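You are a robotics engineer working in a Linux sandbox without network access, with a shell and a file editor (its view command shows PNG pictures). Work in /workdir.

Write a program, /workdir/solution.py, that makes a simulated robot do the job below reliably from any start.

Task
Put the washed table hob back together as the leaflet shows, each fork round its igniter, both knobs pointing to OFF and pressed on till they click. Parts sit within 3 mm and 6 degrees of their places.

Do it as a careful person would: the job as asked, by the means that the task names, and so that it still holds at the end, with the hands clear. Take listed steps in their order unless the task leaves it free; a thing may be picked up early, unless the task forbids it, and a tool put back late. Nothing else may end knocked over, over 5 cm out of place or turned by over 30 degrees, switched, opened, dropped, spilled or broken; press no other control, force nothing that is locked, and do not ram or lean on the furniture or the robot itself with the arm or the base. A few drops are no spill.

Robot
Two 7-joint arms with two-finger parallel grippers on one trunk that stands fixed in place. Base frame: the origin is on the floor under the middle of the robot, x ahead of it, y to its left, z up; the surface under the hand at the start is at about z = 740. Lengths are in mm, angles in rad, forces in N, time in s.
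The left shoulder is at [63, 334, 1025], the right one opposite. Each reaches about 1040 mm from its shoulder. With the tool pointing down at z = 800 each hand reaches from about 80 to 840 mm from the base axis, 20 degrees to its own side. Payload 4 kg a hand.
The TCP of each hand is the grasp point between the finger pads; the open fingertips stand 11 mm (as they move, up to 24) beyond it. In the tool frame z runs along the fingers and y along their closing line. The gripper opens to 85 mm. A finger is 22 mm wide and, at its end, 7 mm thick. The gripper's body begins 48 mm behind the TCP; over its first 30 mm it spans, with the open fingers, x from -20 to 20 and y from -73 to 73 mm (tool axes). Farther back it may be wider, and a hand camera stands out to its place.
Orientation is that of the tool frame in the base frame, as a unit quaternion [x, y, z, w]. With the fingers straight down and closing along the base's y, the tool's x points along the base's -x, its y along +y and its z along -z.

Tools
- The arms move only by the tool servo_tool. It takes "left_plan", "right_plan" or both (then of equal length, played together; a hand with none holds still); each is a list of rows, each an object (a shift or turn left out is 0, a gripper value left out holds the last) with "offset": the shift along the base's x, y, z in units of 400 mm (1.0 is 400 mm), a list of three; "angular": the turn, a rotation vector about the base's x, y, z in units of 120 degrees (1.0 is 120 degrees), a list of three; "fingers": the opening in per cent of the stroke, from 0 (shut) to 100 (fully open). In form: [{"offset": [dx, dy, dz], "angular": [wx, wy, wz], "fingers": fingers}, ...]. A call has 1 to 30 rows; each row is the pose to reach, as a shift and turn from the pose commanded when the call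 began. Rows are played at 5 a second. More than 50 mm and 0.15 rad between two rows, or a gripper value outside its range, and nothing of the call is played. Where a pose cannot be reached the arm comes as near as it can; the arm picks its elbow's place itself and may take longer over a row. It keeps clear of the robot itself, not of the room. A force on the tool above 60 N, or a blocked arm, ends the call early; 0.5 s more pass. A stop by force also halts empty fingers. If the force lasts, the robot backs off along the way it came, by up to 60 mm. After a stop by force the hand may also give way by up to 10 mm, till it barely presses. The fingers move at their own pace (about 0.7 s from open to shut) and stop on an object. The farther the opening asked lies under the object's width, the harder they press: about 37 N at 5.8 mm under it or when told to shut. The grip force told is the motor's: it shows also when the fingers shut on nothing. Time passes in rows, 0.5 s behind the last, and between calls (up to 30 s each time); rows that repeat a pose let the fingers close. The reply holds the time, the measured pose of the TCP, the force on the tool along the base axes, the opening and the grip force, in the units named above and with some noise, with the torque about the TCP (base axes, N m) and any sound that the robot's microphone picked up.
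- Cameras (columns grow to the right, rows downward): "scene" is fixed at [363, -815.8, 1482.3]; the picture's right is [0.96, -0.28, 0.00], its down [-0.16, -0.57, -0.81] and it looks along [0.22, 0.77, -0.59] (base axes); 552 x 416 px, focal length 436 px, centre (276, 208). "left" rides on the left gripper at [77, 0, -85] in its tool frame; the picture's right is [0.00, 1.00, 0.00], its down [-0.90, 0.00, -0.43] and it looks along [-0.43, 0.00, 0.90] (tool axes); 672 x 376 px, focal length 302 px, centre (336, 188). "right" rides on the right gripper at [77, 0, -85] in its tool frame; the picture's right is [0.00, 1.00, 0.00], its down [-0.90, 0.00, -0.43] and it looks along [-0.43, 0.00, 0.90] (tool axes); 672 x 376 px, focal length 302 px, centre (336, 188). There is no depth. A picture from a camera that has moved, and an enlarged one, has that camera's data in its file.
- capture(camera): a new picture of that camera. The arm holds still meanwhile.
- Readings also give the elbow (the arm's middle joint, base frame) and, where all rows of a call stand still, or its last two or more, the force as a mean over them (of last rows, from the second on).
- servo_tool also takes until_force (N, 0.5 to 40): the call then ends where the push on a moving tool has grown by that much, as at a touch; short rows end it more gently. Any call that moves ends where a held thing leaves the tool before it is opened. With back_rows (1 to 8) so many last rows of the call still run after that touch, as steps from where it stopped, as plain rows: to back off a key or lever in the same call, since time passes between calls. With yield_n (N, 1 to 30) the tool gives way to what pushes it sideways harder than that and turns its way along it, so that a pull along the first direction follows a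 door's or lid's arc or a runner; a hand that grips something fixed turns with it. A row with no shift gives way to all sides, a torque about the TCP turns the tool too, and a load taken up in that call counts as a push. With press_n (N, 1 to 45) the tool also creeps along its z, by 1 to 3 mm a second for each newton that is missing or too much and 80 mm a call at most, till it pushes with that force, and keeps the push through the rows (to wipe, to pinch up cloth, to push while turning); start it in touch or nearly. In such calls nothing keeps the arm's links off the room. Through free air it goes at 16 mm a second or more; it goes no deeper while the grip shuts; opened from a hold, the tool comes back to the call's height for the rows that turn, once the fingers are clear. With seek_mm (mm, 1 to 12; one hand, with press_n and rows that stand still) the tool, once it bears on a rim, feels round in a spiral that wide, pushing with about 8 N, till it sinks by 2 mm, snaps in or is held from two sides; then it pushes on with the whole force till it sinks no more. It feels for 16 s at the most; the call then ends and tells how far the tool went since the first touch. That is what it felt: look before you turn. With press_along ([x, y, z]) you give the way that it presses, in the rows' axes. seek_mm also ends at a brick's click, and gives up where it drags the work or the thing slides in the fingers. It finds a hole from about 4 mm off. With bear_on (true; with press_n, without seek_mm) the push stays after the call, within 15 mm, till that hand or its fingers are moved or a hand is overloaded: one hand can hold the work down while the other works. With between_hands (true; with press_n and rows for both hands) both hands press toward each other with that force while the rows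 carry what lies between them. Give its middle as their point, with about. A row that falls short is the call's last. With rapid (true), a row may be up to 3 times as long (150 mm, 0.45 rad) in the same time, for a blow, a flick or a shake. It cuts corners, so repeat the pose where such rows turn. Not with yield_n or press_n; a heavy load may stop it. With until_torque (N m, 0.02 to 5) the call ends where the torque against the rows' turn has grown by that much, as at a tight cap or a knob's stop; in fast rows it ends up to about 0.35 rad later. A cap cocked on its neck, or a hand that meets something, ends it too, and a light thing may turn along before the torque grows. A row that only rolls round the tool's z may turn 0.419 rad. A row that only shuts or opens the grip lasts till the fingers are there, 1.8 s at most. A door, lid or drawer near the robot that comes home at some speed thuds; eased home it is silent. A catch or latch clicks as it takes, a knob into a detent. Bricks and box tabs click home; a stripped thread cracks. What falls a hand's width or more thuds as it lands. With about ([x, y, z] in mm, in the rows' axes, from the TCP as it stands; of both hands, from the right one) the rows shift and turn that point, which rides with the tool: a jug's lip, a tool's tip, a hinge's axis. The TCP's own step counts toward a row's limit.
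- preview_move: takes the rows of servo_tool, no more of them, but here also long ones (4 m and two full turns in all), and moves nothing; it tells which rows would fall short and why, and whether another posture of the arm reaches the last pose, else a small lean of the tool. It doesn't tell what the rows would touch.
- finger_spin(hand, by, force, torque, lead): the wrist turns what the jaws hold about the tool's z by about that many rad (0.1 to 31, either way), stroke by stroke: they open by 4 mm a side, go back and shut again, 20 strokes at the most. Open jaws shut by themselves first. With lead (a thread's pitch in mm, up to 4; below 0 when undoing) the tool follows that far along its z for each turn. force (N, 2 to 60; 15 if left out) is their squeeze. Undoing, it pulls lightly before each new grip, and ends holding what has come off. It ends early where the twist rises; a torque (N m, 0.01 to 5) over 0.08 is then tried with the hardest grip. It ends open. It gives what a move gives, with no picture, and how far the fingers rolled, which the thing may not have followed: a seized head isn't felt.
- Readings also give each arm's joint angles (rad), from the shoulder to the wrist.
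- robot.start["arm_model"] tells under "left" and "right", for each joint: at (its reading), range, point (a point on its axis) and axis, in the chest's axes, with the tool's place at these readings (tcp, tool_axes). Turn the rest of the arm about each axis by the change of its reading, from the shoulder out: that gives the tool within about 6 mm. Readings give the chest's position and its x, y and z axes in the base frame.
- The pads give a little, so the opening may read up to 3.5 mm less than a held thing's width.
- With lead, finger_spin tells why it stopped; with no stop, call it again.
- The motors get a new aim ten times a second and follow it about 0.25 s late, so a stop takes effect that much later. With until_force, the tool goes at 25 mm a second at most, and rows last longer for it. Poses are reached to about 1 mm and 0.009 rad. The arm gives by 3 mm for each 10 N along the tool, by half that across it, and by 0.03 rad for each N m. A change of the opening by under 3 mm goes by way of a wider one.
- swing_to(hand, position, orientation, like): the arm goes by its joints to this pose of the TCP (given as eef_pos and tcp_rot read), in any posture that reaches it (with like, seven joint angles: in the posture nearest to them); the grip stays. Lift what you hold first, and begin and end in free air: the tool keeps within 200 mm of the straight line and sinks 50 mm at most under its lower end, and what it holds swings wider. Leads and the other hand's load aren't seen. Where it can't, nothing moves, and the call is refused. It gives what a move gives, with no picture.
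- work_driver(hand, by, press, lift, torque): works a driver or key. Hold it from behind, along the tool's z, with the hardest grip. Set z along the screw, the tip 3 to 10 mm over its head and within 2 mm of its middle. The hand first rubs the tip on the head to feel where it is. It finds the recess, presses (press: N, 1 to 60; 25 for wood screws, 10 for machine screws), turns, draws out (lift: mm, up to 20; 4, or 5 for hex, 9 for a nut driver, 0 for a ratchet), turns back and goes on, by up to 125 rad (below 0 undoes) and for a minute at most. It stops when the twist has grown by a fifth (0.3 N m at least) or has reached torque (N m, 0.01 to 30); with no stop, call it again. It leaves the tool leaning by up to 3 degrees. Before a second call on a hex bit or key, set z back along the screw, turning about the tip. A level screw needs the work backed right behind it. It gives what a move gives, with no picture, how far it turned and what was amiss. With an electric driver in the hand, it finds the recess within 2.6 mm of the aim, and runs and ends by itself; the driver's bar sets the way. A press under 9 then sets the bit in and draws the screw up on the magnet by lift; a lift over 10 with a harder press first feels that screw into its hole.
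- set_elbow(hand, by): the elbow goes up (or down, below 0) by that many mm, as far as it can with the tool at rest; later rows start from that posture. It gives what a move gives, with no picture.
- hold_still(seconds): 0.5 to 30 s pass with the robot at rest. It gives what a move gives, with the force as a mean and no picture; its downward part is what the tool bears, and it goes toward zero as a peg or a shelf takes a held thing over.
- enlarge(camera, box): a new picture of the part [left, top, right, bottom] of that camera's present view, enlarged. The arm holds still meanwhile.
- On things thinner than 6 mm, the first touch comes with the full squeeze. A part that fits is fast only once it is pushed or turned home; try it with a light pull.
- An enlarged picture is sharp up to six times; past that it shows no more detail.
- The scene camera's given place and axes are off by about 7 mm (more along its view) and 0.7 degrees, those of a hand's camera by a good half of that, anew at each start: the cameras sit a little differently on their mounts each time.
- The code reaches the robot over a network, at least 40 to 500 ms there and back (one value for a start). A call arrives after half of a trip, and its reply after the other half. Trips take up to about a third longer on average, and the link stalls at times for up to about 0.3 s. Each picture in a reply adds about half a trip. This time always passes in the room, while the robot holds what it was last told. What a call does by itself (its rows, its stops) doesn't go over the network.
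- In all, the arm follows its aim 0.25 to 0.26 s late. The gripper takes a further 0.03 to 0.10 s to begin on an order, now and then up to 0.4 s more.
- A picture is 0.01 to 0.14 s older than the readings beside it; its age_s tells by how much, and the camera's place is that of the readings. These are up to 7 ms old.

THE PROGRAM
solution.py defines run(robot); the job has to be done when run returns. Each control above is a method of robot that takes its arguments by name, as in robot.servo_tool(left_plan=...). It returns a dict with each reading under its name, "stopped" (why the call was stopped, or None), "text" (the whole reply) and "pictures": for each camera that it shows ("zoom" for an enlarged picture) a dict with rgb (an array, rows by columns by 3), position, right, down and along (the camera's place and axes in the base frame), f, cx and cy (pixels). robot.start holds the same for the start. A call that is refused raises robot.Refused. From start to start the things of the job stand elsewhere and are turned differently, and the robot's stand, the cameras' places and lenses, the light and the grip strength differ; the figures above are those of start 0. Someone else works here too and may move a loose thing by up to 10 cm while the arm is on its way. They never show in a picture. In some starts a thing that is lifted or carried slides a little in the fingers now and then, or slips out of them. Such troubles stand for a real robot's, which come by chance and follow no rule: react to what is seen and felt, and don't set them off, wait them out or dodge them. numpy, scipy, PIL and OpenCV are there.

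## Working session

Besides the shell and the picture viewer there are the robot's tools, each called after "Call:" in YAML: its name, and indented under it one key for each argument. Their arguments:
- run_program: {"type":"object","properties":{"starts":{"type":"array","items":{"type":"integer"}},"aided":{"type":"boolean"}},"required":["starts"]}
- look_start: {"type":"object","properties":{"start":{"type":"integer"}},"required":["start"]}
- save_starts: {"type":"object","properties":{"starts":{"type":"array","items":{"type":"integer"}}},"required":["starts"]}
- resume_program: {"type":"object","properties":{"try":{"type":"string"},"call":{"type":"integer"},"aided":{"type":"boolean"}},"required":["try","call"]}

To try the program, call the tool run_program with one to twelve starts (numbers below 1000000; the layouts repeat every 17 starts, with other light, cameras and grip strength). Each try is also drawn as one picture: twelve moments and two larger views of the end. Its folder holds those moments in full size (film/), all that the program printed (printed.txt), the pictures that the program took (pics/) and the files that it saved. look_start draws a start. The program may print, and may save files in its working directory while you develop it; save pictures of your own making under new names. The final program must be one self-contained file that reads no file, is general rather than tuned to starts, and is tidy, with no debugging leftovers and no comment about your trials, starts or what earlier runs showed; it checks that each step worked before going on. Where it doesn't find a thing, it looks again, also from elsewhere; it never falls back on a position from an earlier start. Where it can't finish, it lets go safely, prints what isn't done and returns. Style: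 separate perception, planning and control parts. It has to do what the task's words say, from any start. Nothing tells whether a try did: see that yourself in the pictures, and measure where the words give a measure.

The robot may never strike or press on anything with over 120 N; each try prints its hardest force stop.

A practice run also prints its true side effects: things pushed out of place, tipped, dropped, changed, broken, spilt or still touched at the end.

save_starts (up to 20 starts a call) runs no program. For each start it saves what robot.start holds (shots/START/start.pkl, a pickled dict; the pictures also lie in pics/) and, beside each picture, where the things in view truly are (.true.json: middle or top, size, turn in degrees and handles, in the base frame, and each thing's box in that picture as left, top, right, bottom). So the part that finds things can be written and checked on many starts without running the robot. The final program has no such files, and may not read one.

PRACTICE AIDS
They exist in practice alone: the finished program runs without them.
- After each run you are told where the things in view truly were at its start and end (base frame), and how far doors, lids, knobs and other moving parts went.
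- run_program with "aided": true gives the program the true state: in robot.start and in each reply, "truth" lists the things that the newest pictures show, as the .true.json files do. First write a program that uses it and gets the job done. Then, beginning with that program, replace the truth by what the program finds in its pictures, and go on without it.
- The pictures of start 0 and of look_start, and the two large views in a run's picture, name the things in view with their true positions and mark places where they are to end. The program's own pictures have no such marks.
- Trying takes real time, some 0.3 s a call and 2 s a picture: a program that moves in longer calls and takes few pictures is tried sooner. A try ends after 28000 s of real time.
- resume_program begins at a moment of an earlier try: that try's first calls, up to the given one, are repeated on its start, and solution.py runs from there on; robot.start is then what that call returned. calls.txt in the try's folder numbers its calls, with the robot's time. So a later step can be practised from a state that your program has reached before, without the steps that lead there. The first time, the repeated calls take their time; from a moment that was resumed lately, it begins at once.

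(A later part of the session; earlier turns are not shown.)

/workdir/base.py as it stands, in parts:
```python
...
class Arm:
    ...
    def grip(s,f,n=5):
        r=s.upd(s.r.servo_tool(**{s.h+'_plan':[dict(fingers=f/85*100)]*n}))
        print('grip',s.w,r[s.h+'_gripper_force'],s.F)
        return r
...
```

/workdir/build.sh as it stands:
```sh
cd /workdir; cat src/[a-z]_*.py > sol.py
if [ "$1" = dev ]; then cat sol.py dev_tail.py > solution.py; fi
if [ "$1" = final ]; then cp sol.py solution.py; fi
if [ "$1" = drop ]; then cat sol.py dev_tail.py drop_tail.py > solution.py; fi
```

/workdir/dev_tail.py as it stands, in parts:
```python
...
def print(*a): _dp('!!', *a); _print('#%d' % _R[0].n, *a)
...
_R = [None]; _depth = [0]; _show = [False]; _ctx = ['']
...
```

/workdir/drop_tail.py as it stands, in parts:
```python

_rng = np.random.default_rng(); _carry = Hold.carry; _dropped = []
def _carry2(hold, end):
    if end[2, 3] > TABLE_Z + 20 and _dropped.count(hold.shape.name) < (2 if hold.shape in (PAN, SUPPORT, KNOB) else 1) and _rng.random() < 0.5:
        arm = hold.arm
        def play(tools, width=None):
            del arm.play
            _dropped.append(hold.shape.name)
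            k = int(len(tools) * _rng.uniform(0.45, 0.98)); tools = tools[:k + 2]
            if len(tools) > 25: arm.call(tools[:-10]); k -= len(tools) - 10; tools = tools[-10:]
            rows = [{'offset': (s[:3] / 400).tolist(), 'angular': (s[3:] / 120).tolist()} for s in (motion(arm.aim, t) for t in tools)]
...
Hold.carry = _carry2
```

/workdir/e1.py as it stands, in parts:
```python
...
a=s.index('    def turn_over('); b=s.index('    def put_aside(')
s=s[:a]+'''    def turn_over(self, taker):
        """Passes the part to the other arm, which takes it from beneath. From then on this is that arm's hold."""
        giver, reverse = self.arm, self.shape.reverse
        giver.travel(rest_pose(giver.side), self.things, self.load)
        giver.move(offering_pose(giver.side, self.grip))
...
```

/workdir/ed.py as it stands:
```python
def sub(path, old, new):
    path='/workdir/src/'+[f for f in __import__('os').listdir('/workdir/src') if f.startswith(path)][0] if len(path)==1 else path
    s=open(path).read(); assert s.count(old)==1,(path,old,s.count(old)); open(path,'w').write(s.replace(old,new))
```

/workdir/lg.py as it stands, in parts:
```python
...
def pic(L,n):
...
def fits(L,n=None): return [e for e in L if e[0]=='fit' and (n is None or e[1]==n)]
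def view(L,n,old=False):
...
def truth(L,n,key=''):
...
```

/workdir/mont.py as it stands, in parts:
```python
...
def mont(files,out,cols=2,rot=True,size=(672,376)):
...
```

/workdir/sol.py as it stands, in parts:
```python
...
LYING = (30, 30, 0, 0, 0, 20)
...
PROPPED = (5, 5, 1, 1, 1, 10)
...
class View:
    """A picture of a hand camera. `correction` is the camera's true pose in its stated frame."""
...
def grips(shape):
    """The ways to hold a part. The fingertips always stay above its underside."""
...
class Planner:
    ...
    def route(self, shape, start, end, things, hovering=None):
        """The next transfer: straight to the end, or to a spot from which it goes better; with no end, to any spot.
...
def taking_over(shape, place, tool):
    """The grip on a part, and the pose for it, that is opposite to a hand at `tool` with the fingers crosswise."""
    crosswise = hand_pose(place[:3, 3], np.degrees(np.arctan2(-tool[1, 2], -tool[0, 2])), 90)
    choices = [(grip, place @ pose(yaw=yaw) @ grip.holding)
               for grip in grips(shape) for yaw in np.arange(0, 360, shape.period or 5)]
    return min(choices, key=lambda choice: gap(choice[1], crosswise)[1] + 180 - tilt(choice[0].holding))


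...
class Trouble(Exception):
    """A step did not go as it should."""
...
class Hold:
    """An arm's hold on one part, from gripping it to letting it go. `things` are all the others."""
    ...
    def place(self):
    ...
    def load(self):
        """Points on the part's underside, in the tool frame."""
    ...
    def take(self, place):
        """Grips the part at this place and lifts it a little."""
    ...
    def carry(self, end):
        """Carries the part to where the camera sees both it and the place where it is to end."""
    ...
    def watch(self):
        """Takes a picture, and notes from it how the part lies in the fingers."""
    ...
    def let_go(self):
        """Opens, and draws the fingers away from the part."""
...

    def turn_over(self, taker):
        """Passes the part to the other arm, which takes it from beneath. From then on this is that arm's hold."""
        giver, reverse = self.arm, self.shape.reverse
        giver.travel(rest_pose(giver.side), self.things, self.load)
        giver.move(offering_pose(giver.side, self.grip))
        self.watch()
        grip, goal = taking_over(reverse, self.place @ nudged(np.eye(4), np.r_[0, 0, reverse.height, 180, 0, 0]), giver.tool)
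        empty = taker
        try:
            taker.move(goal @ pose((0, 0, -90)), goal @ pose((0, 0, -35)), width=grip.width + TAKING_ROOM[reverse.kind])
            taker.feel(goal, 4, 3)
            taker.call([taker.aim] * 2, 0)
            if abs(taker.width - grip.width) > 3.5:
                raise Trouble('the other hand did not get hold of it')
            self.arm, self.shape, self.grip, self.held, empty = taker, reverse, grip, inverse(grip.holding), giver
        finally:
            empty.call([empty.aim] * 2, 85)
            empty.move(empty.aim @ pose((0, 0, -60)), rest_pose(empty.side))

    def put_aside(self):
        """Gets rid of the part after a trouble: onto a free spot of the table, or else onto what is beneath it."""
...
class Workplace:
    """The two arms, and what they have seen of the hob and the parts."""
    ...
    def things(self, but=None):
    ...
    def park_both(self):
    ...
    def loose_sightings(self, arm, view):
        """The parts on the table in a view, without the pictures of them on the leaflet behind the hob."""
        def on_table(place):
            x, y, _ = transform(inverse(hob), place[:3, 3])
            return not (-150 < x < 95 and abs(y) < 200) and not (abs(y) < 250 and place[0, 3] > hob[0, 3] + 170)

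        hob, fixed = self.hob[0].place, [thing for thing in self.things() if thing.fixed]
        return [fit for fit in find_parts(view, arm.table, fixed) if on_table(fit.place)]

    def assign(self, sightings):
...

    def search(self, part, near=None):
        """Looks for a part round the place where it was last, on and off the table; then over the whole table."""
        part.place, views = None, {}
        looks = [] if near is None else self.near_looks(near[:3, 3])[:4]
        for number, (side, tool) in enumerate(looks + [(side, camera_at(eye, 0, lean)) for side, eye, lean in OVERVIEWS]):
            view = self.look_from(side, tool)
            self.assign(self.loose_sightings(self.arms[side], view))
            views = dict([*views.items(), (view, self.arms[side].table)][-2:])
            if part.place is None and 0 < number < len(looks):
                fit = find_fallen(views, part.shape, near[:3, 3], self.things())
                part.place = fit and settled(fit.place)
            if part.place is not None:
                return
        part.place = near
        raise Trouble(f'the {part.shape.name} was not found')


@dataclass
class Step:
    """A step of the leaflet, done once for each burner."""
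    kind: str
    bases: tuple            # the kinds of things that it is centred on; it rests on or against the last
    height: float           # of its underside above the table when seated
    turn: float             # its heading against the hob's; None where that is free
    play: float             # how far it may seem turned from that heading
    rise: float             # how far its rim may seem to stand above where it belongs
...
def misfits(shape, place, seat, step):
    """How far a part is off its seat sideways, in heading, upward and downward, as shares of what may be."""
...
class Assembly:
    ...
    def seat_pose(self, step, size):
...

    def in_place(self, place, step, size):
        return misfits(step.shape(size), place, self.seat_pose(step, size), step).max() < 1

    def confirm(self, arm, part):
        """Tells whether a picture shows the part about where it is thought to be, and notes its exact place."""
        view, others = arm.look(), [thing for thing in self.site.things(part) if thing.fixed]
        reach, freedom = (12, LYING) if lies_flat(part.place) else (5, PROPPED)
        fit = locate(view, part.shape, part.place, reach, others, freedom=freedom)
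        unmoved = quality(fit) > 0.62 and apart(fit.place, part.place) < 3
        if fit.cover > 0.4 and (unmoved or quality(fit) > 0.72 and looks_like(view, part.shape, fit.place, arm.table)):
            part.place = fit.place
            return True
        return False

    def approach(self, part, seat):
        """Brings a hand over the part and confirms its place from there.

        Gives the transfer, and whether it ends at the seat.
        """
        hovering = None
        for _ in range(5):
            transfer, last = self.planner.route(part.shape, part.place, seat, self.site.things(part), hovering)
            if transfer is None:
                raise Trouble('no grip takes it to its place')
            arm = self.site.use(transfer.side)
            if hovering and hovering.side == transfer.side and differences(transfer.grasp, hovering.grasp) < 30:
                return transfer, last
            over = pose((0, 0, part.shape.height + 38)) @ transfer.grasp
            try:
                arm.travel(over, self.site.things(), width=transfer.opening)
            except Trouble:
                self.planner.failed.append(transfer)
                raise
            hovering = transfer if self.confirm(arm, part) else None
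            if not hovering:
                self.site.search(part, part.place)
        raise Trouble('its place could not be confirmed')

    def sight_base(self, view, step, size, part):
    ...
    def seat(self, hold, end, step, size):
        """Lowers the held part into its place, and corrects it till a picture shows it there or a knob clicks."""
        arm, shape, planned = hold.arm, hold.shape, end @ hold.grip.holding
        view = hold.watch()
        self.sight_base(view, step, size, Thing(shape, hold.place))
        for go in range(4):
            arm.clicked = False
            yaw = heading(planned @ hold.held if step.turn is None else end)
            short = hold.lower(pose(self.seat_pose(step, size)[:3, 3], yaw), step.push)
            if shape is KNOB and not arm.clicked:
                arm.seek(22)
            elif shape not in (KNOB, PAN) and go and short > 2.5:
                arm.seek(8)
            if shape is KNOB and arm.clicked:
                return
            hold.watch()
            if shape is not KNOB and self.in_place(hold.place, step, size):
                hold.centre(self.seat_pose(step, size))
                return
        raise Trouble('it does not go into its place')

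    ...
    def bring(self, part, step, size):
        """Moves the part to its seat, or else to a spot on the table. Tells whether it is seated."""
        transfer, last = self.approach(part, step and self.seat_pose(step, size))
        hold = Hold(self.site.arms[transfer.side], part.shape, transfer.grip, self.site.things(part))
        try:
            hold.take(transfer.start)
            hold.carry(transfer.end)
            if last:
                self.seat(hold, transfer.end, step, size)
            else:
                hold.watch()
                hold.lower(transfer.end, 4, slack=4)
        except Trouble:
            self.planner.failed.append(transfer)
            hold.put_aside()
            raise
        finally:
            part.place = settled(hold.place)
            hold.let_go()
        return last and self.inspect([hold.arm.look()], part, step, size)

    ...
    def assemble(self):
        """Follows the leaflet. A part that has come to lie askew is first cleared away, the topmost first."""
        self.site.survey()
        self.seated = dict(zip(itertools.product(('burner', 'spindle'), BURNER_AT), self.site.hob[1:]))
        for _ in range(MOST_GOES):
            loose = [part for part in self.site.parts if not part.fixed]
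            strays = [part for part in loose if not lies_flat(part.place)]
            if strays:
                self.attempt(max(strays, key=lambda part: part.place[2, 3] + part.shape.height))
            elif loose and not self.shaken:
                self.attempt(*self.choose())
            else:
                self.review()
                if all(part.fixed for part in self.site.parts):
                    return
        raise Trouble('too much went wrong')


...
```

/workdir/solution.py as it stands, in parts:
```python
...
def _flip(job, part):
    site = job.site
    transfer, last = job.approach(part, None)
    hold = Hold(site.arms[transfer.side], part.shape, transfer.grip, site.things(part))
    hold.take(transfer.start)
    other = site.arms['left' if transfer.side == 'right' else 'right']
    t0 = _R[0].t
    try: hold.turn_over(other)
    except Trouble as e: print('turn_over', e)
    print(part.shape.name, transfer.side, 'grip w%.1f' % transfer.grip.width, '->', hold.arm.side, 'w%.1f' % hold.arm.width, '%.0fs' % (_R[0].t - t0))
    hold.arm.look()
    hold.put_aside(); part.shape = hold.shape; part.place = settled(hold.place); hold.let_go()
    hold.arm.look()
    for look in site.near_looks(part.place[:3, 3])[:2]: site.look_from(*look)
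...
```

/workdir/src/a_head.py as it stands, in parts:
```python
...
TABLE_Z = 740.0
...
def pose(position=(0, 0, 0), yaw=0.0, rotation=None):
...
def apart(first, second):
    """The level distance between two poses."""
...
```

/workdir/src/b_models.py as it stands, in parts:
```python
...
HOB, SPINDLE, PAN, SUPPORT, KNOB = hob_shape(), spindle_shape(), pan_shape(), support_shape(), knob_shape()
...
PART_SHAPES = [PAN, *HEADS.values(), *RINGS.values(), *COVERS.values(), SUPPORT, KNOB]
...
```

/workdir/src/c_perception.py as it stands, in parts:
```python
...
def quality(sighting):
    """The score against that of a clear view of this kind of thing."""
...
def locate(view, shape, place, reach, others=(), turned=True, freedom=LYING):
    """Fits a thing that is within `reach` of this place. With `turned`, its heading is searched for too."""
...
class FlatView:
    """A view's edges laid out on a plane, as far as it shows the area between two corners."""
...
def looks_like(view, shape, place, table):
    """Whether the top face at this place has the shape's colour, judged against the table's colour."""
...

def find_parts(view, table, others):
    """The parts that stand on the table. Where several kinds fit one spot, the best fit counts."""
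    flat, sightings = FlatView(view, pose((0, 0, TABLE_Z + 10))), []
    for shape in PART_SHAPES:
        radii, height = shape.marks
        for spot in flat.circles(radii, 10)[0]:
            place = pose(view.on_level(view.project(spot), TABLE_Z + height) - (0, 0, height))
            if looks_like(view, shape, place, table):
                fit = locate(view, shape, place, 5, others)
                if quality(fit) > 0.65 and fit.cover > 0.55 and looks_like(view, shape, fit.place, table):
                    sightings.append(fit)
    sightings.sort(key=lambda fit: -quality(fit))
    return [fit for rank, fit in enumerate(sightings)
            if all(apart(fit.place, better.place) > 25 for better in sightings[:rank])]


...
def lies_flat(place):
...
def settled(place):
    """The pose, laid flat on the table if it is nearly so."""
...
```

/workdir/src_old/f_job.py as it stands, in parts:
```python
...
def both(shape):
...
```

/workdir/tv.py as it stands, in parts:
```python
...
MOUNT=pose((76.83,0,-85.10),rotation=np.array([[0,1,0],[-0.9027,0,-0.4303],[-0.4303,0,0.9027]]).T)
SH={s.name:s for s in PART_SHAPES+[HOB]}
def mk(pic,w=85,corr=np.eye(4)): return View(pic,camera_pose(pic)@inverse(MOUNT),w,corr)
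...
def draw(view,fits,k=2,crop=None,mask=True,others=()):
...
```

```bash
cd /workdir && python - <<'E'
from ed import sub
sub('c', '''def find_parts(view, table, others):
    """The parts that stand on the table. Where several kinds fit one spot, the best fit counts."""
    flat, sightings = FlatView(view, pose((0, 0, TABLE_Z + 10))), []
    for shape in PART_SHAPES:
''', '''def likelier_side(view, table, shape, place, reach, others, freedom):
    """Fits a part either way up. It counts as overturned only where that fits clearly better."""
    def merit(fit):
        return quality(fit) - 0.1 * fit.shape.overturned + 0.3 * looks_like(view, fit.shape, fit.place, table)

    return max((locate(view, side, place, reach, others, freedom=freedom) for side in shape.sides), key=merit)


def find_parts(view, table, shapes, others):
    """The parts that stand on the table. Where several kinds fit one spot, the best fit counts."""
    flat, sightings = FlatView(view, pose((0, 0, TABLE_Z + 10))), []
    for shape in shapes:
''')
sub('f', '''        return [fit for fit in find_parts(view, arm.table, fixed) if on_table(fit.place)]
''', '''        shapes = dict.fromkeys(part.shape for part in self.parts)
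        return [fit for fit in find_parts(view, arm.table, shapes, fixed) if on_table(fit.place)]
''')
sub('f', '''    def search(self, part, near=None):
        """Looks for a part round the place where it was last, on and off the table; then over the whole table."""
        part.place, views = None, {}
''', '''    def look_for(self, part, near):
        """Looks for a part round the place where it was last, on and off the table; then over the whole table."""
        part.place, views = None, {}
''')
sub('f', '''            if part.place is not None:
                return
        part.place = near
        raise Trouble(f'the {part.shape.name} was not found')
''', '''            if part.place is not None:
                return True
        return False

    def search(self, part):
        """Finds a part anew: as it last lay, or else the other way up."""
        shape, near = part.shape, part.place
        for side in shape.sides:
            part.shape = side
            if self.look_for(part, near):
                return
        part.shape, part.place = shape, near
        raise Trouble(f'the {shape.name} was not found')
''')
sub('f', '''    def in_place(self, place, step, size):
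        return misfits(step.shape(size), place, self.seat_pose(step, size), step).max() < 1
''', '''    def in_place(self, part, step, size):
        return not part.shape.overturned and misfits(part.shape, part.place, self.seat_pose(step, size), step).max() < 1
''')
sub('f', '''        fit = locate(view, part.shape, part.place, reach, others, freedom=freedom)
        unmoved = quality(fit) > 0.62 and apart(fit.place, part.place) < 3
        if fit.cover > 0.4 and (unmoved or quality(fit) > 0.72 and looks_like(view, part.shape, fit.place, arm.table)):
            part.place = fit.place
''', '''        fit = likelier_side(view, arm.table, part.shape, part.place, reach, others, freedom)
        unmoved = quality(fit) > 0.62 and apart(fit.place, part.place) < 3
        if fit.cover > 0.4 and (unmoved or quality(fit) > 0.72 and looks_like(view, fit.shape, fit.place, arm.table)):
            part.shape, part.place = fit.shape, fit.place
''')
sub('f', '''            transfer, last = self.planner.route(part.shape, part.place, seat, self.site.things(part), hovering)
''', '''            end = None if part.shape.overturned else seat
            transfer, last = self.planner.route(part.shape, part.place, end, self.site.things(part), hovering)
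''')
sub('f', '''                self.site.search(part, part.place)
        raise Trouble('its place''', '''                self.site.search(part)
        raise Trouble('its place''')
sub('f', "self.in_place(hold.place, step, size)", "self.in_place(hold, step, size)")
sub('f', '''        self.site.search(part, part.place)
        return self.in_place(part.place, step, size)
''', '''        self.site.search(part)
        return self.in_place(part, step, size)
''')
sub('f', '''            hold.carry(transfer.end)
            if last:
                self.seat(hold, transfer.end, step, size)
            else:
                hold.watch()
''', '''            if part.shape.overturned:
                hold.turn_over()
                hold.put_aside()
            elif last:
                hold.carry(transfer.end)
                self.seat(hold, transfer.end, step, size)
            else:
                hold.carry(transfer.end)
                hold.watch()
''')
sub('f', "            part.place = settled(hold.place)\n", "            part.shape, part.place = hold.shape, settled(hold.place)\n")
sub('f', '''            self.site.search(part, part.place)
            part.fixed = step is not None and part.shape is not KNOB and self.in_place(part.place, step, size)
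''', '''            self.site.search(part)
            part.fixed = step is not None and step.kind != 'knob' and self.in_place(part, step, size)
''')
sub('f', "strays = [part for part in loose if not lies_flat(part.place)]", "strays = [part for part in loose if part.shape.overturned or not lies_flat(part.place)]")
sub('f', "A part that has come to lie askew is first cleared away, the topmost first.", "Parts that have come to lie askew or overturned are first set right, from the top down.")
sub('e', '''    def turn_over(self, taker):''', '''    def turn_over(self):''')
sub('e', '''        giver, reverse = self.arm, self.shape.reverse
''', '''        giver, reverse = self.arm, self.shape.reverse
        taker = next(arm for arm in giver.both.values() if arm is not giver)
''')
sub('d', '''    """The grip on a part, and the pose for it, that is opposite to a hand at `tool` with the fingers crosswise."""
''', '''    """The grip round a part's body, and the pose for it, opposite to a hand at `tool` with the fingers crosswise."""
''')
sub('d', '''               for grip in grips(shape) for yaw in np.arange(0, 360, shape.period or 5)]
''', '''               for grip in grips(shape) if grip.width > shape.radius for yaw in np.arange(0, 360, shape.period or 5)]
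''')
sub('/workdir/flip_tail.py', "hold.turn_over(other)", "hold.turn_over()")
E
cat > flip_tail.py <<'E'

_survey = Workplace.survey; _J = []
_init = Assembly.__init__
def _init2(job, robot): _init(job, robot); _J[:] = [job]
Assembly.__init__ = _init2
def _flip(job, part):
    site = job.site; shape = part.shape
    transfer, last = job.approach(part, None)
    hold = Hold(site.arms[transfer.side], part.shape, transfer.grip, site.things(part))
    t0 = _R[0].t
    try:
        hold.take(transfer.start); hold.turn_over()
    except Trouble as e: print('turn_over', e)
    print('FLIPPED', part.shape.name, transfer.side, 'grip w%.1f' % transfer.grip.width, '->', hold.arm.side, 'w%.1f' % hold.arm.width, '%.0fs' % (_R[0].t - t0))
    hold.put_aside(); part.place = settled(hold.place); hold.let_go()
    site.park_both()
def _survey2(site):
    _survey(site)
    k = int(abs(site.hob[0].place[0, 3]) / 7) % 2
    for i in (2 + k, 5 - k, 6 + k, 10): _flip(_J[0], site.parts[i])
Workplace.survey = _survey2
E
sed -i "s/^SH={s.name:s for s in PART_SHAPES+\[HOB\]}/SH={s.name:s for p in PART_SHAPES+[HOB,SPINDLE,*BURNERS.values()] for s in p.sides}/" tv.py
sh build.sh dev; python -c "import solution"; python t29.py '027'
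```

```text
hob knob 17 own [0.89 1.01] other [0.48 0.56] diff [0.45 0.45 0.45 0.47 0.47 0.47]
large burner head 8 own [0.72 1.08] other [0.67 0.85] diff [0.17 0.19 0.32 0.38 0.38 0.44]
large flame cover 8 own [0.79 0.84] other [0.48 0.55] diff [0.33 0.34 0.34 0.36 0.36 0.37]
large flame ring 8 own [0.96 1.02] other [0.66 0.72] diff [0.28 0.34 0.34 0.35 0.36 0.42]
small burner head 9 own [0.79 0.94] other [0.75 0.91] diff [0.07 0.12 0.13 0.15 0.16 0.22]
small flame cover 9 own [0.73 0.93] other [0.51 0.62] diff [0.22 0.28 0.39 0.4  0.41 0.42]
small flame ring 8 own [0.92 1.01] other [0.65 0.8 ] diff [0.28 0.31 0.32 0.33 0.33 0.36]
```

```bash
cd /workdir && python - <<'E'
from ed import sub
sub('c', "+ 0.3 * looks_like(", "+ 0.2 * looks_like(")
E
sh build.sh dev; cat > t29.py <<'E'
"""upright against overturned in the confirm views"""
from lg import *
from tv import SH
import sys,re,os,collections
D=collections.defaultdict(list)
for d in sorted(glob.glob('runs/*')):
    if not re.match(sys.argv[1],d[5:]) or not os.path.exists(d+'/log.pkl'): continue
    L=load(d[5:]); tab={e[1]:e[6] for e in L if e[0]=='view' and len(e)>6}; seen=set()
    for f in fits(L):
        s=SH[f[3]]
        if f[11]=='confirm' and s.reverse and f[6]>0.3 and f[1] in tab and f[1] not in seen:
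            seen.add(f[1]); s=s.reverse if s.overturned else s; fr=(12,LYING) if lies_flat(f[4]) else (5,PROPPED)
            v=View(pic(L,f[1]),f[7],f[8],f[9]); a,b=[locate(v,x,f[4],fr[0],freedom=fr[1]) for x in s.sides]
            la,lb=[looks_like(v,x.shape,x.place,tab[f[1]]) for x in (a,b)]
            m=quality(a)+.2*la-quality(b)+.1-.2*lb
            D[s.name].append((quality(a),quality(b),m,la!=lb))
            if m<.12 or la!=lb: print(d,f[1],s.name,'%.2f %.2f'%(quality(a),quality(b)),la,lb,'margin %.2f'%m,lies_flat(f[4]))
np.set_printoptions(suppress=True,precision=2,linewidth=200)
for k,v in sorted(D.items()):
    v=np.array(v); print(k,len(v),'own',np.percentile(v[:,0],[0,50]),'other',np.percentile(v[:,1],[50,100]),'margin',np.sort(v[:,2])[:6])
E
python t29.py "02[3-7]"; cat sol.py dev_tail.py flip_tail.py > solution.py
```

```text
runs/023_start12 170 small flame cover 1.18 0.62 True False margin 0.85 True
runs/024_start19 172 small flame cover 0.92 0.48 True False margin 0.74 True
runs/026_start7 296 small flame ring 0.89 0.98 True True margin 0.01 False
hob knob 43 own [0.89 1.01] other [0.47 0.6 ] margin [0.54 0.54 0.54 0.56 0.56 0.56]
large burner head 27 own [0.66 1.04] other [0.66 0.85] margin [0.27 0.29 0.29 0.31 0.33 0.33]
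large flame cover 21 own [0.76 0.84] other [0.46 0.56] margin [0.4  0.4  0.4  0.42 0.43 0.44]
large flame ring 23 own [0.91 1.04] other [0.68 0.84] margin [0.29 0.35 0.36 0.38 0.38 0.41]
small burner head 31 own [0.71 0.96] other [0.75 0.94] margin [0.15 0.17 0.18 0.21 0.22 0.23]
small flame cover 32 own [0.66 0.93] other [0.51 0.64] margin [0.22 0.34 0.36 0.42 0.43 0.44]
small flame ring 27 own [0.89 1.  ] other [0.68 0.98] margin [0.01 0.24 0.29 0.31 0.35 0.38]
```

```bash
cd /workdir && python - <<'E'
from lg import *
from tv import draw,SH
import mont
L=load('026_start7'); f=fits(L,296)[0]; v=view(L,296); s=SH[f[3]]
print(truth(L,296,'small flame ring'))
ims=[np.uint8(draw(v,[(x,locate(v,x,f[4],5,freedom=PROPPED).place)],4,crop=25,mask=False)) for x in s.sides]
mont.mont(ims,'v/a.png',2,True,(500,500))
E
grep -n "#29[0-9]\|#30[0-9]" runs/026_start7/dev.txt
```

```text
[{'name': 'small flame ring', 'centre': [648.0, 98.0, 804.0], 'size': [46.0, 46.0, 11.0], 'yaw': -23.0, 'tilt': 15, 'foot_top_z': [791.0, 817.0]}]
190:   #296 confirm    locate   small flame ring  q0.93 c0.93 d[-0.3 -1.0 0.4] r[0.3 0.5 2.4] (647.4 96.1 795.7 h-0.8 t6.6)
192:   #300 took w45.6 F[0.8, -0.5, -0.8]
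193:   #302 watch      fit_held small flame ring  q0.88 c0.92 d[-1.1 0.3 0.9] r[0.3 -6.7 -2.9] (457.8 139.2 766.0 h43.0 t6.8)
194:   #304 lower short -1.8 off [ 0.7 -1.5] F[0.4, 0.1, 1.0]
```

View /workdir/v/a.png

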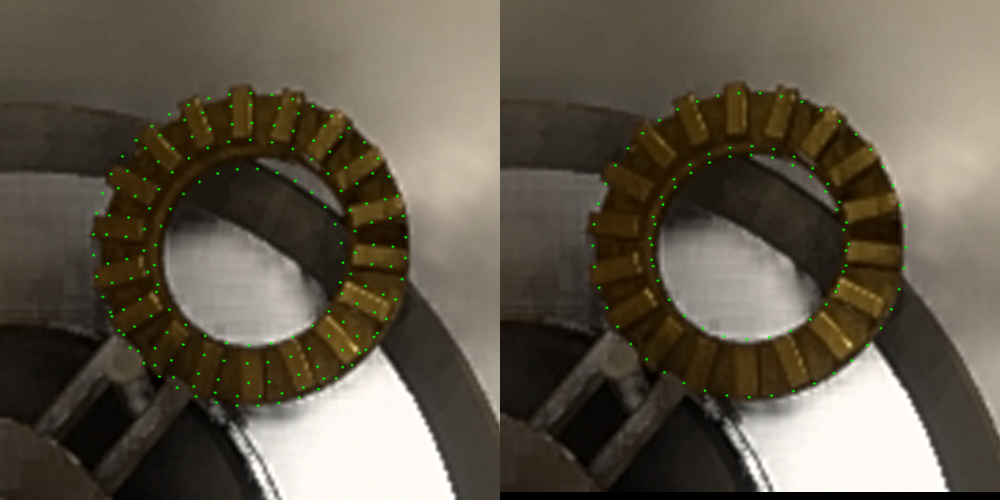

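Call:
run_program:
  starts: [37,39,42]
  aided: true

```text
start 37: the program ran to its end; ended at 1035 s after 518 calls; force stops 0; side effects: none; picture: runs/030_start37/film.png
truly, at the start (base frame, mm): table hob middle [702.0, 163.0, 780.0], turned -88.0 degrees; drip pan middle [498.0, 605.0, 745.0], turned 104.0 degrees; large burner head middle [420.0, 450.0, 751.0], turned 118.0 degrees; large flame ring middle [347.0, 245.0, 745.0], turned 158.0 degrees; large flame cover middle [443.0, 103.0, 747.0], turned 110.0 degrees; pan support middle [776.0, 566.0, 770.0], turned -22.0 degrees; drip pan middle [496.0, -313.0, 745.0], turned 102.0 degrees; small burner head middle [391.0, -44.0, 751.0], turned 62.0 degrees; small flame ring middle [513.0, 9.0, 745.0], turned 62.0 degrees; small flame cover middle [489.0, 303.0, 747.0], turned 101.0 degrees; pan support middle [858.0, -200.0, 770.0], turned -172.0 degrees; hob knob middle [605.0, 408.0, 754.0], turned 85.0 degrees; hob knob middle [484.0, -96.0, 754.0], turned -135.0 degrees
truly, at the end (base frame, mm): table hob middle [702.0, 163.0, 780.0], turned -88.0 degrees; drip pan middle [717.0, 265.0, 795.0], turned 61.0 degrees; large burner head middle [710.0, 266.0, 808.0], turned -89.0 degrees; large flame ring middle [717.0, 266.0, 821.0], turned -163.0 degrees; large flame cover middle [717.0, 266.0, 828.0], turned 97.0 degrees; pan support middle [717.0, 265.0, 820.0], turned 2.0 degrees; drip pan middle [723.0, 62.0, 795.0], turned 121.0 degrees; small burner head middle [715.0, 62.0, 808.0], turned -89.0 degrees; small flame cover middle [723.0, 62.0, 828.0], turned 36.0 degrees; pan support middle [723.0, 62.0, 820.0], turned -178.0 degrees; hob knob middle [601.0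, 120.0, 806.0], turned -88.0 degrees; hob knob middle [598.0, 200.0, 806.0], turned -88.0 degrees
#50 FLIPPED large burner head left grip w58.0 -> right w68.9 32s
#75 FLIPPED small flame ring left grip w46.0 -> right w45.1 32s
#100 FLIPPED large flame cover left grip w60.0 -> right w59.6 32s
#125 FLIPPED hob knob left grip w11.9 -> right w36.3 32s
#285 overturned large flame cover: stopped in row 8 (left hand): the held thing left the tool; the commanded pose is now the measured one
#289    search overturned large flame cover (482.0 195.1 740.0 h0.0 t0.0)
#329 large flame cover: stopped in row 8 (left hand): the held thing left the tool; the commanded pose is now the measured one
#333    search large flame cover (480.8 -1.7 740.0 h-0.0 t0.0)
#364 small flame cover: stopped in row 4 (left hand): the held thing left the tool; the commanded pose is now the measured one
#368    search small flame cover (492.1 304.1 740.0 h0.0 t0.0)
#443 overturned hob knob: the fingers met something on the way down
#447    search overturned hob knob (520.4 -161.5 740.0 h0.0 t0.0)
#518 The hob is put together.
#518 robot 1035s real 1240s

start 39: the program ran to its end; ended at 1084 s after 479 calls; force stops 0; side effects: none; picture: runs/030_start39/film.png
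truly, at the start (base frame, mm): table hob middle [663.0, 118.0, 780.0], turned -87.0 degrees; drip pan middle [479.0, 490.0, 745.0], turned -180.0 degrees; large burner head middle [361.0, 277.0, 751.0], turned -81.0 degrees; large flame ring middle [452.0, 290.0, 745.0], turned -75.0 degrees; large flame cover middle [428.0, 151.0, 747.0], turned -119.0 degrees; pan support middle [699.0, 534.0, 770.0], turned -42.0 degrees; drip pan middle [405.0, -320.0, 745.0], turned 51.0 degrees; small burner head middle [428.0, 18.0, 751.0], turned -37.0 degrees; small flame ring middle [732.0, -159.0, 745.0], turned -52.0 degrees; small flame cover middle [450.0, -141.0, 747.0], turned -76.0 degrees; pan support middle [763.0, -323.0, 770.0], turned -83.0 degrees; hob knob middle [330.0, 200.0, 754.0], turned 6.0 degrees; hob knob middle [341.0, 96.0, 754.0], turned -111.0 degrees
truly, at the end (base frame, mm): table hob middle [663.0, 118.0, 780.0], turned -87.0 degrees; drip pan middle [676.0, 220.0, 795.0], turned 153.0 degrees; large burner head middle [670.0, 220.0, 808.0], turned -88.0 degrees; large flame ring middle [676.0, 219.0, 821.0], turned -57.0 degrees; large flame cover middle [676.0, 220.0, 828.0], turned -131.0 degrees; pan support middle [676.0, 220.0, 820.0], turned -87.0 degrees; drip pan middle [685.0, 17.0, 795.0], turned 56.0 degrees; small burner head middle [676.0, 16.0, 808.0], turned -87.0 degrees; small flame ring middle [686.0, 16.0, 821.0], turned -37.0 degrees; small flame cover middle [686.0, 16.0, 828.0], turned -86.0 degrees; pan support middle [685.0, 17.0, 820.0], turned 3.0 degrees; hob knob middle [559.0, 153.0, 806.0], turned -87.0 degrees; hob knob middle [563.0, 73.0, 806.0], turned -87.0 degrees
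#40    search pan support (698.9 534.0 740.0 h3.5 t0.0)
#56 FLIPPED small burner head right grip w46.0 -> left w62.7 38s
#81 FLIPPED large flame ring left grip w58.0 -> right w57.5 35s
#106 FLIPPED small flame cover right grip w48.0 -> left w47.7 36s
#109 overturned small flame cover: stopped in row 18 (left hand): the held thing left the tool; the commanded pose is now the measured one
#129 FLIPPED hob knob left grip w11.9 -> right w35.8 36s
#144    search small flame cover (493.4 -14.9 740.0 h0.0 t0.0)
#198 large burner head: the fingers met something on the way down
#202    search large burner head (353.7 332.4 740.0 h-167.8 t0.0)
#406 overturned hob knob: the fingers met something on the way down
#412    search overturned hob knob (379.9 -0.0 740.0 h-0.0 t0.0)
#479 The hob is put together.
#479 robot 1083s real 1270s

start 42: the program ran to its end; ended at 906 s after 468 calls; force stops 0; side effects: none; picture: runs/030_start42/film.png
truly, at the start (base frame, mm): table hob middle [731.0, 221.0, 780.0], turned -83.0 degrees; drip pan middle [448.0, 653.0, 745.0], turned -110.0 degrees; large burner head middle [385.0, 443.0, 751.0], turned 80.0 degrees; large flame ring middle [516.0, 251.0, 745.0], turned 0.0 degrees; large flame cover middle [404.0, 311.0, 747.0], turned 42.0 degrees; pan support middle [755.0, 624.0, 770.0], turned -112.0 degrees; drip pan middle [438.0, -258.0, 745.0], turned -48.0 degrees; small burner head middle [356.0, 46.0, 751.0], turned -30.0 degrees; small flame ring middle [509.0, 74.0, 745.0], turned 18.0 degrees; small flame cover middle [516.0, -69.0, 747.0], turned 49.0 degrees; pan support middle [698.0, -174.0, 770.0], turned 160.0 degrees; hob knob middle [499.0, 370.0, 754.0], turned -48.0 degrees; hob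 knob middle [372.0, 215.0, 754.0], turned 162.0 degrees
truly, at the end (base frame, mm): table hob middle [731.0, 221.0, 780.0], turned -83.0 degrees; drip pan middle [738.0, 324.0, 795.0], turned -147.0 degrees; large burner head middle [732.0, 324.0, 808.0], turned -82.0 degrees; large flame ring middle [737.0, 324.0, 821.0], turned -113.0 degrees; large flame cover middle [737.0, 324.0, 828.0], turned 4.0 degrees; pan support middle [738.0, 324.0, 820.0], turned -173.0 degrees; drip pan middle [762.0, 122.0, 795.0], turned -57.0 degrees; small burner head middle [753.0, 120.0, 808.0], turned -83.0 degrees; small flame cover middle [762.0, 121.0, 828.0], turned -124.0 degrees; pan support middle [762.0, 121.0, 820.0], turned -174.0 degrees; hob knob middle [635.0, 169.0, 806.0], turned -83.0 degrees; hob knob middle [625.0, 248.0, 806.0], turned -83.0 degrees
#51 FLIPPED small burner head right grip w46.0 -> left w63.1 32s
#76 FLIPPED large flame ring left grip w58.0 -> right w57.8 30s
#101 FLIPPED small flame cover right grip w48.0 -> left w48.0 30s
#126 FLIPPED hob knob left grip w11.9 -> right w35.4 31s
#154 large flame ring: stopped in row 6 (left hand): the held thing left the tool; the commanded pose is now the measured one
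#162    search large flame ring (512.7 543.0 740.0 h-4.5 t0.0)
#397 overturned hob knob: the fingers met something on the way down
#401    search overturned hob knob (479.3 -81.2 740.0 h-0.0 t0.0)
#468 The hob is put together.
#468 robot 906s real 1112s
```

```bash
cd /workdir && for r in 37 39 42; do echo == $r; grep -n -B9 -A14 "fingers met" runs/030_start$r/dev.txt | cut -c1-190; done; ls -la runs/030*/log.pkl
```

```text
== 37
279-   #434 lower short 0.3 off [0.  0.5] F[0.6, -0.7, 0.8]
280-   #437 inspect    locate   hob knob          q1.07 c1.00 d[-0.3 -0.3 0.0] r[0.0 0.0 -0.3] (598.4 199.9 792.0 h1.5 t0.0)
281-   #437 inspect    refine   hob knob          q1.03 c1.00 d[1.1 0.0 2.0] r[-0.1 -2.6 -0.0] (599.5 199.9 794.0 h1.5 t2.6)
282-      misfit inspect [ 0.12  0.09  0.   -0.  ]
283-      misfit inspect [ 0.35  0.09  0.57 -0.58]
284-   => inspect hob knob True
285-   #439 confirm    locate   hob knob          q0.31 c1.00 d[-6.1 -1.1 0.0] r[0.0 0.0 86.7] (514.6 -162.2 740.0 h101.6 t0.0)
286-   #439 confirm    locate   overturned hob knob q0.88 c1.00 d[-0.9 0.2 0.0] r[0.0 0.0 -0.0] (519.8 -160.9 740.0 h14.9 t0.0)
287-890s overturned hob knob left last=False cost 0.6 lean -0 from az-47 d673 tw62 to az-42 d644 tw-3
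288:!! overturned hob knob: the fingers met something on the way down
289-!!    search overturned hob knob (520.4 -161.5 740.0 h0.0 t0.0)
290-   #451 confirm    locate   overturned hob knob q0.89 c1.00 d[-0.3 0.2 0.0] r[0.0 0.0 0.0] (520.1 -161.3 740.0 h0.0 t0.0)
291-   #451 confirm    locate   hob knob          q0.27 c1.00 d[-11.4 -2.0 0.0] r[0.0 0.0 -16.9] (509.0 -163.5 740.0 h-16.9 t0.0)
292-917s overturned hob knob right last=False cost 0.0 lean -0 from az20 d490 tw-5 to az26 d532 tw4
293-   #455 took w35.6 F[-0.3, 0.3, -0.2]
294-   #458 watch      fit_held overturned hob knob q0.89 c0.71 d[-0.0 -0.1 0.4] r[0.1 1.2 -0.0] (520.1 31.8 980.0 h-1.3 t89.8)
295-   #468 lower short 0.9 off [-0.7 -0.4] F[0.2, 0.2, 0.4]
296-   #476 inspect    locate   large flame cover q1.08 c1.00 d[-0.1 -0.2 0.0] r[0.0 0.0 0.0] (717.3 266.4 821.0 h-28.0 t0.0)
297-   #476 inspect    refine   large flame cover q1.05 c1.00 d[0.2 0.2 -0.8] r[0.6 -0.8 -0.0] (717.4 266.6 820.2 h-28.0 t1.0)
298-      misfit inspect [ 0.42  0.    0.   -0.  ]
299-      misfit inspect [ 0.51  0.   -0.11  0.22]
300-   => inspect large flame cover True
301-   #476 inspect    locate   pan support       q1.06 c0.86 d[0.0 -0.2 0.0] r[0.0 0.0 -0.1] (716.5 265.0 790.0 h-133.1 t0.0)
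302-   #476 inspect    refine   pan support       q1.05 c0.82 d[0.2 0.2 -0.3] r[-0.1 -0.0 0.0] (716.8 265.1 789.7 h-133.1 t0.1)
== 39
62-      misfit  [ 0.11  0.    0.17 -0.07]
63-   #190 inspect    locate   drip pan          q1.04 c0.86 d[0.2 0.2 0.0] r[0.0 0.0 0.0] (685.5 16.9 790.0 h-86.9 t0.0)
64-   #190 inspect    refine   drip pan          q1.05 c0.86 d[-0.1 0.1 -0.2] r[-0.1 0.0 -0.0] (685.4 17.1 789.8 h-86.9 t0.1)
65-      misfit inspect [ 0.17  0.    0.   -0.  ]
66-      misfit inspect [ 0.22  0.   -0.03  0.05]
67-   => inspect drip pan True
68-   #194 confirm    locate   large burner head q1.14 c1.00 d[-0.2 -0.0 0.0] r[0.0 0.0 0.0] (365.9 277.3 740.0 h-170.6 t0.0)
69-   #194 confirm    locate   overturned large burner head q0.64 c1.00 d[-1.6 0.1 0.0] r[0.0 0.0 0.5] (364.5 277.4 740.0 h-170.1 t0.0)
70-483s large burner head left last=True cost 0.6 lean -0 from az-10 d310 tw19 to az-10 d626 tw13
71:!! large burner head: the fingers met something on the way down
72-!!    search large burner head (353.7 332.4 740.0 h-167.8 t0.0)
73-      misfit  [131.35   1.21 -12.67  16.29]
74-   #206 inspect    locate   drip pan          q1.17 c1.00 d[-0.2 -0.3 0.0] r[0.0 0.0 0.0] (676.3 219.9 790.0 h-117.2 t0.0)
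75-   #206 inspect    refine   drip pan          q1.20 c1.00 d[0.1 0.1 -0.5] r[-0.2 0.1 0.0] (676.4 220.0 789.5 h-117.2 t0.2)
76-      misfit inspect [ 0.14  0.    0.   -0.  ]
77-      misfit inspect [ 0.1   0.   -0.07  0.15]
78-   => inspect drip pan True
79-   #210 inspect    locate   drip pan          q1.19 c1.00 d[-0.2 -0.3 0.0] r[0.0 0.0 -0.0] (685.3 16.6 790.0 h-86.9 t0.0)
80-   #210 inspect    refine   drip pan          q1.22 c1.00 d[0.1 0.1 -0.4] r[-0.3 0.2 -0.0] (685.3 16.7 789.6 h-86.9 t0.4)
81-      misfit inspect [ 0.07  0.    0.   -0.  ]
82-      misfit inspect [0.09 0.   0.03 0.11]
83-   => inspect drip pan True
84-511s review done
85-   #212 confirm    locate   large burner head q1.13 c1.00 d[0.2 0.4 0.0] r[0.0 0.0 0.1] (353.9 332.8 740.0 h-167.7 t0.0)
--
219-   #397 lower short 1.0 off [-0.1  0.2] F[-2.0, -2.3, -0.2]
220-   #400 inspect    locate   hob knob          q1.04 c1.00 d[-0.7 -0.2 0.0] r[0.0 0.0 0.3] (558.4 152.6 792.0 h2.8 t0.0)
221-   #400 inspect    refine   hob knob          q1.05 c1.00 d[0.9 0.1 2.2] r[-0.1 0.4 -0.1] (559.3 152.6 794.2 h2.6 t0.4)
222-      misfit inspect [ 0.29  0.03  0.   -0.  ]
223-      misfit inspect [ 0.05  0.01  0.47 -0.63]
224-   => inspect hob knob True
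225-   #402 confirm    locate   hob knob          q0.25 c1.00 d[-0.5 -0.9 0.0] r[0.0 0.0 59.3] (379.8 -1.1 740.0 h119.3 t0.0)
226-   #402 confirm    locate   overturned hob knob q0.77 c1.00 d[0.0 0.2 0.0] r[0.0 0.0 -0.0] (380.2 0.0 740.0 h60.0 t0.0)
227-922s overturned hob knob right last=False cost 0.5 lean -0 from az46 d460 tw14 to az46 d460 tw-1
228:!! overturned hob knob: the fingers met something on the way down
229-!!    search overturned hob knob (379.9 -0.0 740.0 h-0.0 t0.0)
230-   #414 confirm    locate   overturned hob knob q0.82 c1.00 d[0.4 -0.4 0.0] r[0.0 0.0 0.0] (380.3 -0.4 740.0 h0.0 t0.0)
231-   #414 confirm    locate   hob knob          q0.26 c1.00 d[-6.4 3.4 0.0] r[0.0 0.0 -77.5] (373.6 3.3 740.0 h-77.5 t0.0)
232-948s overturned hob knob left last=False cost 0.0 lean -0 from az-46 d460 tw1 to az-46 d460 tw1
233-   #418 took w34.8 F[0.0, -0.3, -0.3]
234-   #421 watch      fit_held overturned hob knob q0.76 c0.72 d[-1.3 -0.1 1.3] r[-0.2 -1.1 -0.9] (517.8 -32.8 980.3 h-1.1 t90.2)
235-   #431 lower short 1.8 off [0.2 0.5] F[0.3, 0.1, -0.5]
236-   #439 inspect    locate   large flame cover q1.09 c1.00 d[-0.2 0.2 0.0] r[0.0 0.0 0.0] (676.2 219.9 821.0 h-42.2 t0.0)
237-   #439 inspect    refine   large flame cover q1.04 c1.00 d[0.2 -0.0 0.0] r[0.2 -1.6 -0.0] (676.4 219.9 821.0 h-42.2 t1.6)
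238-      misfit inspect [ 0.06  0.    0.   -0.  ]
239-      misfit inspect [ 0.1   0.    0.37 -0.01]
240-   => inspect large flame cover True
241-   #439 inspect    locate   pan support       q1.04 c0.82 d[-0.1 0.2 0.0] r[0.0 0.0 0.0] (676.4 220.3 790.0 h137.7 t0.0)
242-   #439 inspect    refine   pan support       q1.00 c0.85 d[-0.5 -0.1 -0.4] r[-0.1 0.4 0.0] (675.9 220.2 789.6 h137.7 t0.4)
== 42
202-     call 388 {'press_n': 22, 'seek_mm': 4, 'press_along': [0, 0, -1]} stopped: stopped in row 3 (left hand): it sank and bears again, or is held from two sides; the commanded pose is no
203-   #391 inspect    locate   hob knob          q1.07 c1.00 d[0.1 0.2 0.0] r[0.0 0.0 0.4] (625.0 248.4 792.0 h7.3 t0.0)
204-   #391 inspect    refine   hob knob          q1.09 c1.00 d[0.9 0.1 2.4] r[-0.2 0.9 0.1] (625.8 248.5 794.4 h7.4 t0.9)
205-      misfit inspect [ 0.16  0.09  0.   -0.  ]
206-      misfit inspect [ 0.21  0.11  0.54 -0.69]
207-   => inspect hob knob True
208-   #393 confirm    locate   hob knob          q0.30 c1.00 d[-0.6 0.0 0.0] r[0.0 0.0 -17.8] (478.2 -80.9 740.0 h12.2 t0.0)
209-   #393 confirm    locate   overturned hob knob q0.84 c1.00 d[-0.2 0.6 0.0] r[0.0 0.0 0.0] (478.7 -80.4 740.0 h30.0 t0.0)
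210-781s overturned hob knob left last=False cost 0.6 lean -0 from az-44 d586 tw74 to az-44 d644 tw-1
211:!! overturned hob knob: the fingers met something on the way down
212-!!    search overturned hob knob (479.3 -81.2 740.0 h-0.0 t0.0)
213-   #403 confirm    locate   overturned hob knob q0.90 c1.00 d[-0.3 0.1 0.0] r[0.0 0.0 -0.0] (478.9 -81.0 740.0 h-0.0 t0.0)
214-   #403 confirm    locate   hob knob          q0.25 c1.00 d[-3.7 6.2 0.0] r[0.0 0.0 -5.3] (475.6 -74.9 740.0 h-5.3 t0.0)
215-799s overturned hob knob left last=False cost 0.0 lean -0 from az-44 d587 tw-1 to az-44 d644 tw-1
216-   #407 took w34.3 F[0.2, -0.6, -0.9]
217-   #410 watch      fit_held overturned hob knob q0.78 c0.71 d[0.7 -0.2 0.3] r[-0.0 -0.8 -0.0] (520.3 -33.3 980.7 h-0.8 t90.1)
218-   #420 lower short -0.9 off [ 0.4 -0.2] F[0.3, -1.1, 0.2]
219-   #428 inspect    locate   large flame cover q1.12 c1.00 d[-0.3 0.1 0.0] r[0.0 0.0 -0.0] (737.0 324.0 821.0 h-38.2 t0.0)
220-   #428 inspect    refine   large flame cover q1.09 c1.00 d[0.2 0.1 -0.4] r[0.9 -1.0 -0.0] (737.2 324.1 820.6 h-38.2 t1.3)
221-      misfit inspect [ 0.15  0.    0.   -0.  ]
222-      misfit inspect [0.07 0.   0.11 0.12]
223-   => inspect large flame cover True
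224-   #428 inspect    locate   pan support       q1.07 c0.88 d[-0.0 0.3 0.0] r[0.0 0.0 0.0] (737.6 324.7 790.0 h142.1 t0.0)
225-   #428 inspect    refine   pan support       q1.06 c0.84 d[0.1 -0.1 0.1] r[0.0 -0.1 -0.0] (737.8 324.6 790.1 h142.1 t0.1)
-rw-r--r-- 1 agent agent 37961602 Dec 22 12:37 runs/030_start37/log.pkl
-rw-r--r-- 1 agent agent 33911074 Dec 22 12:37 runs/030_start39/log.pkl
-rw-r--r-- 1 agent agent 32264832 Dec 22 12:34 runs/030_start42/log.pkl
```

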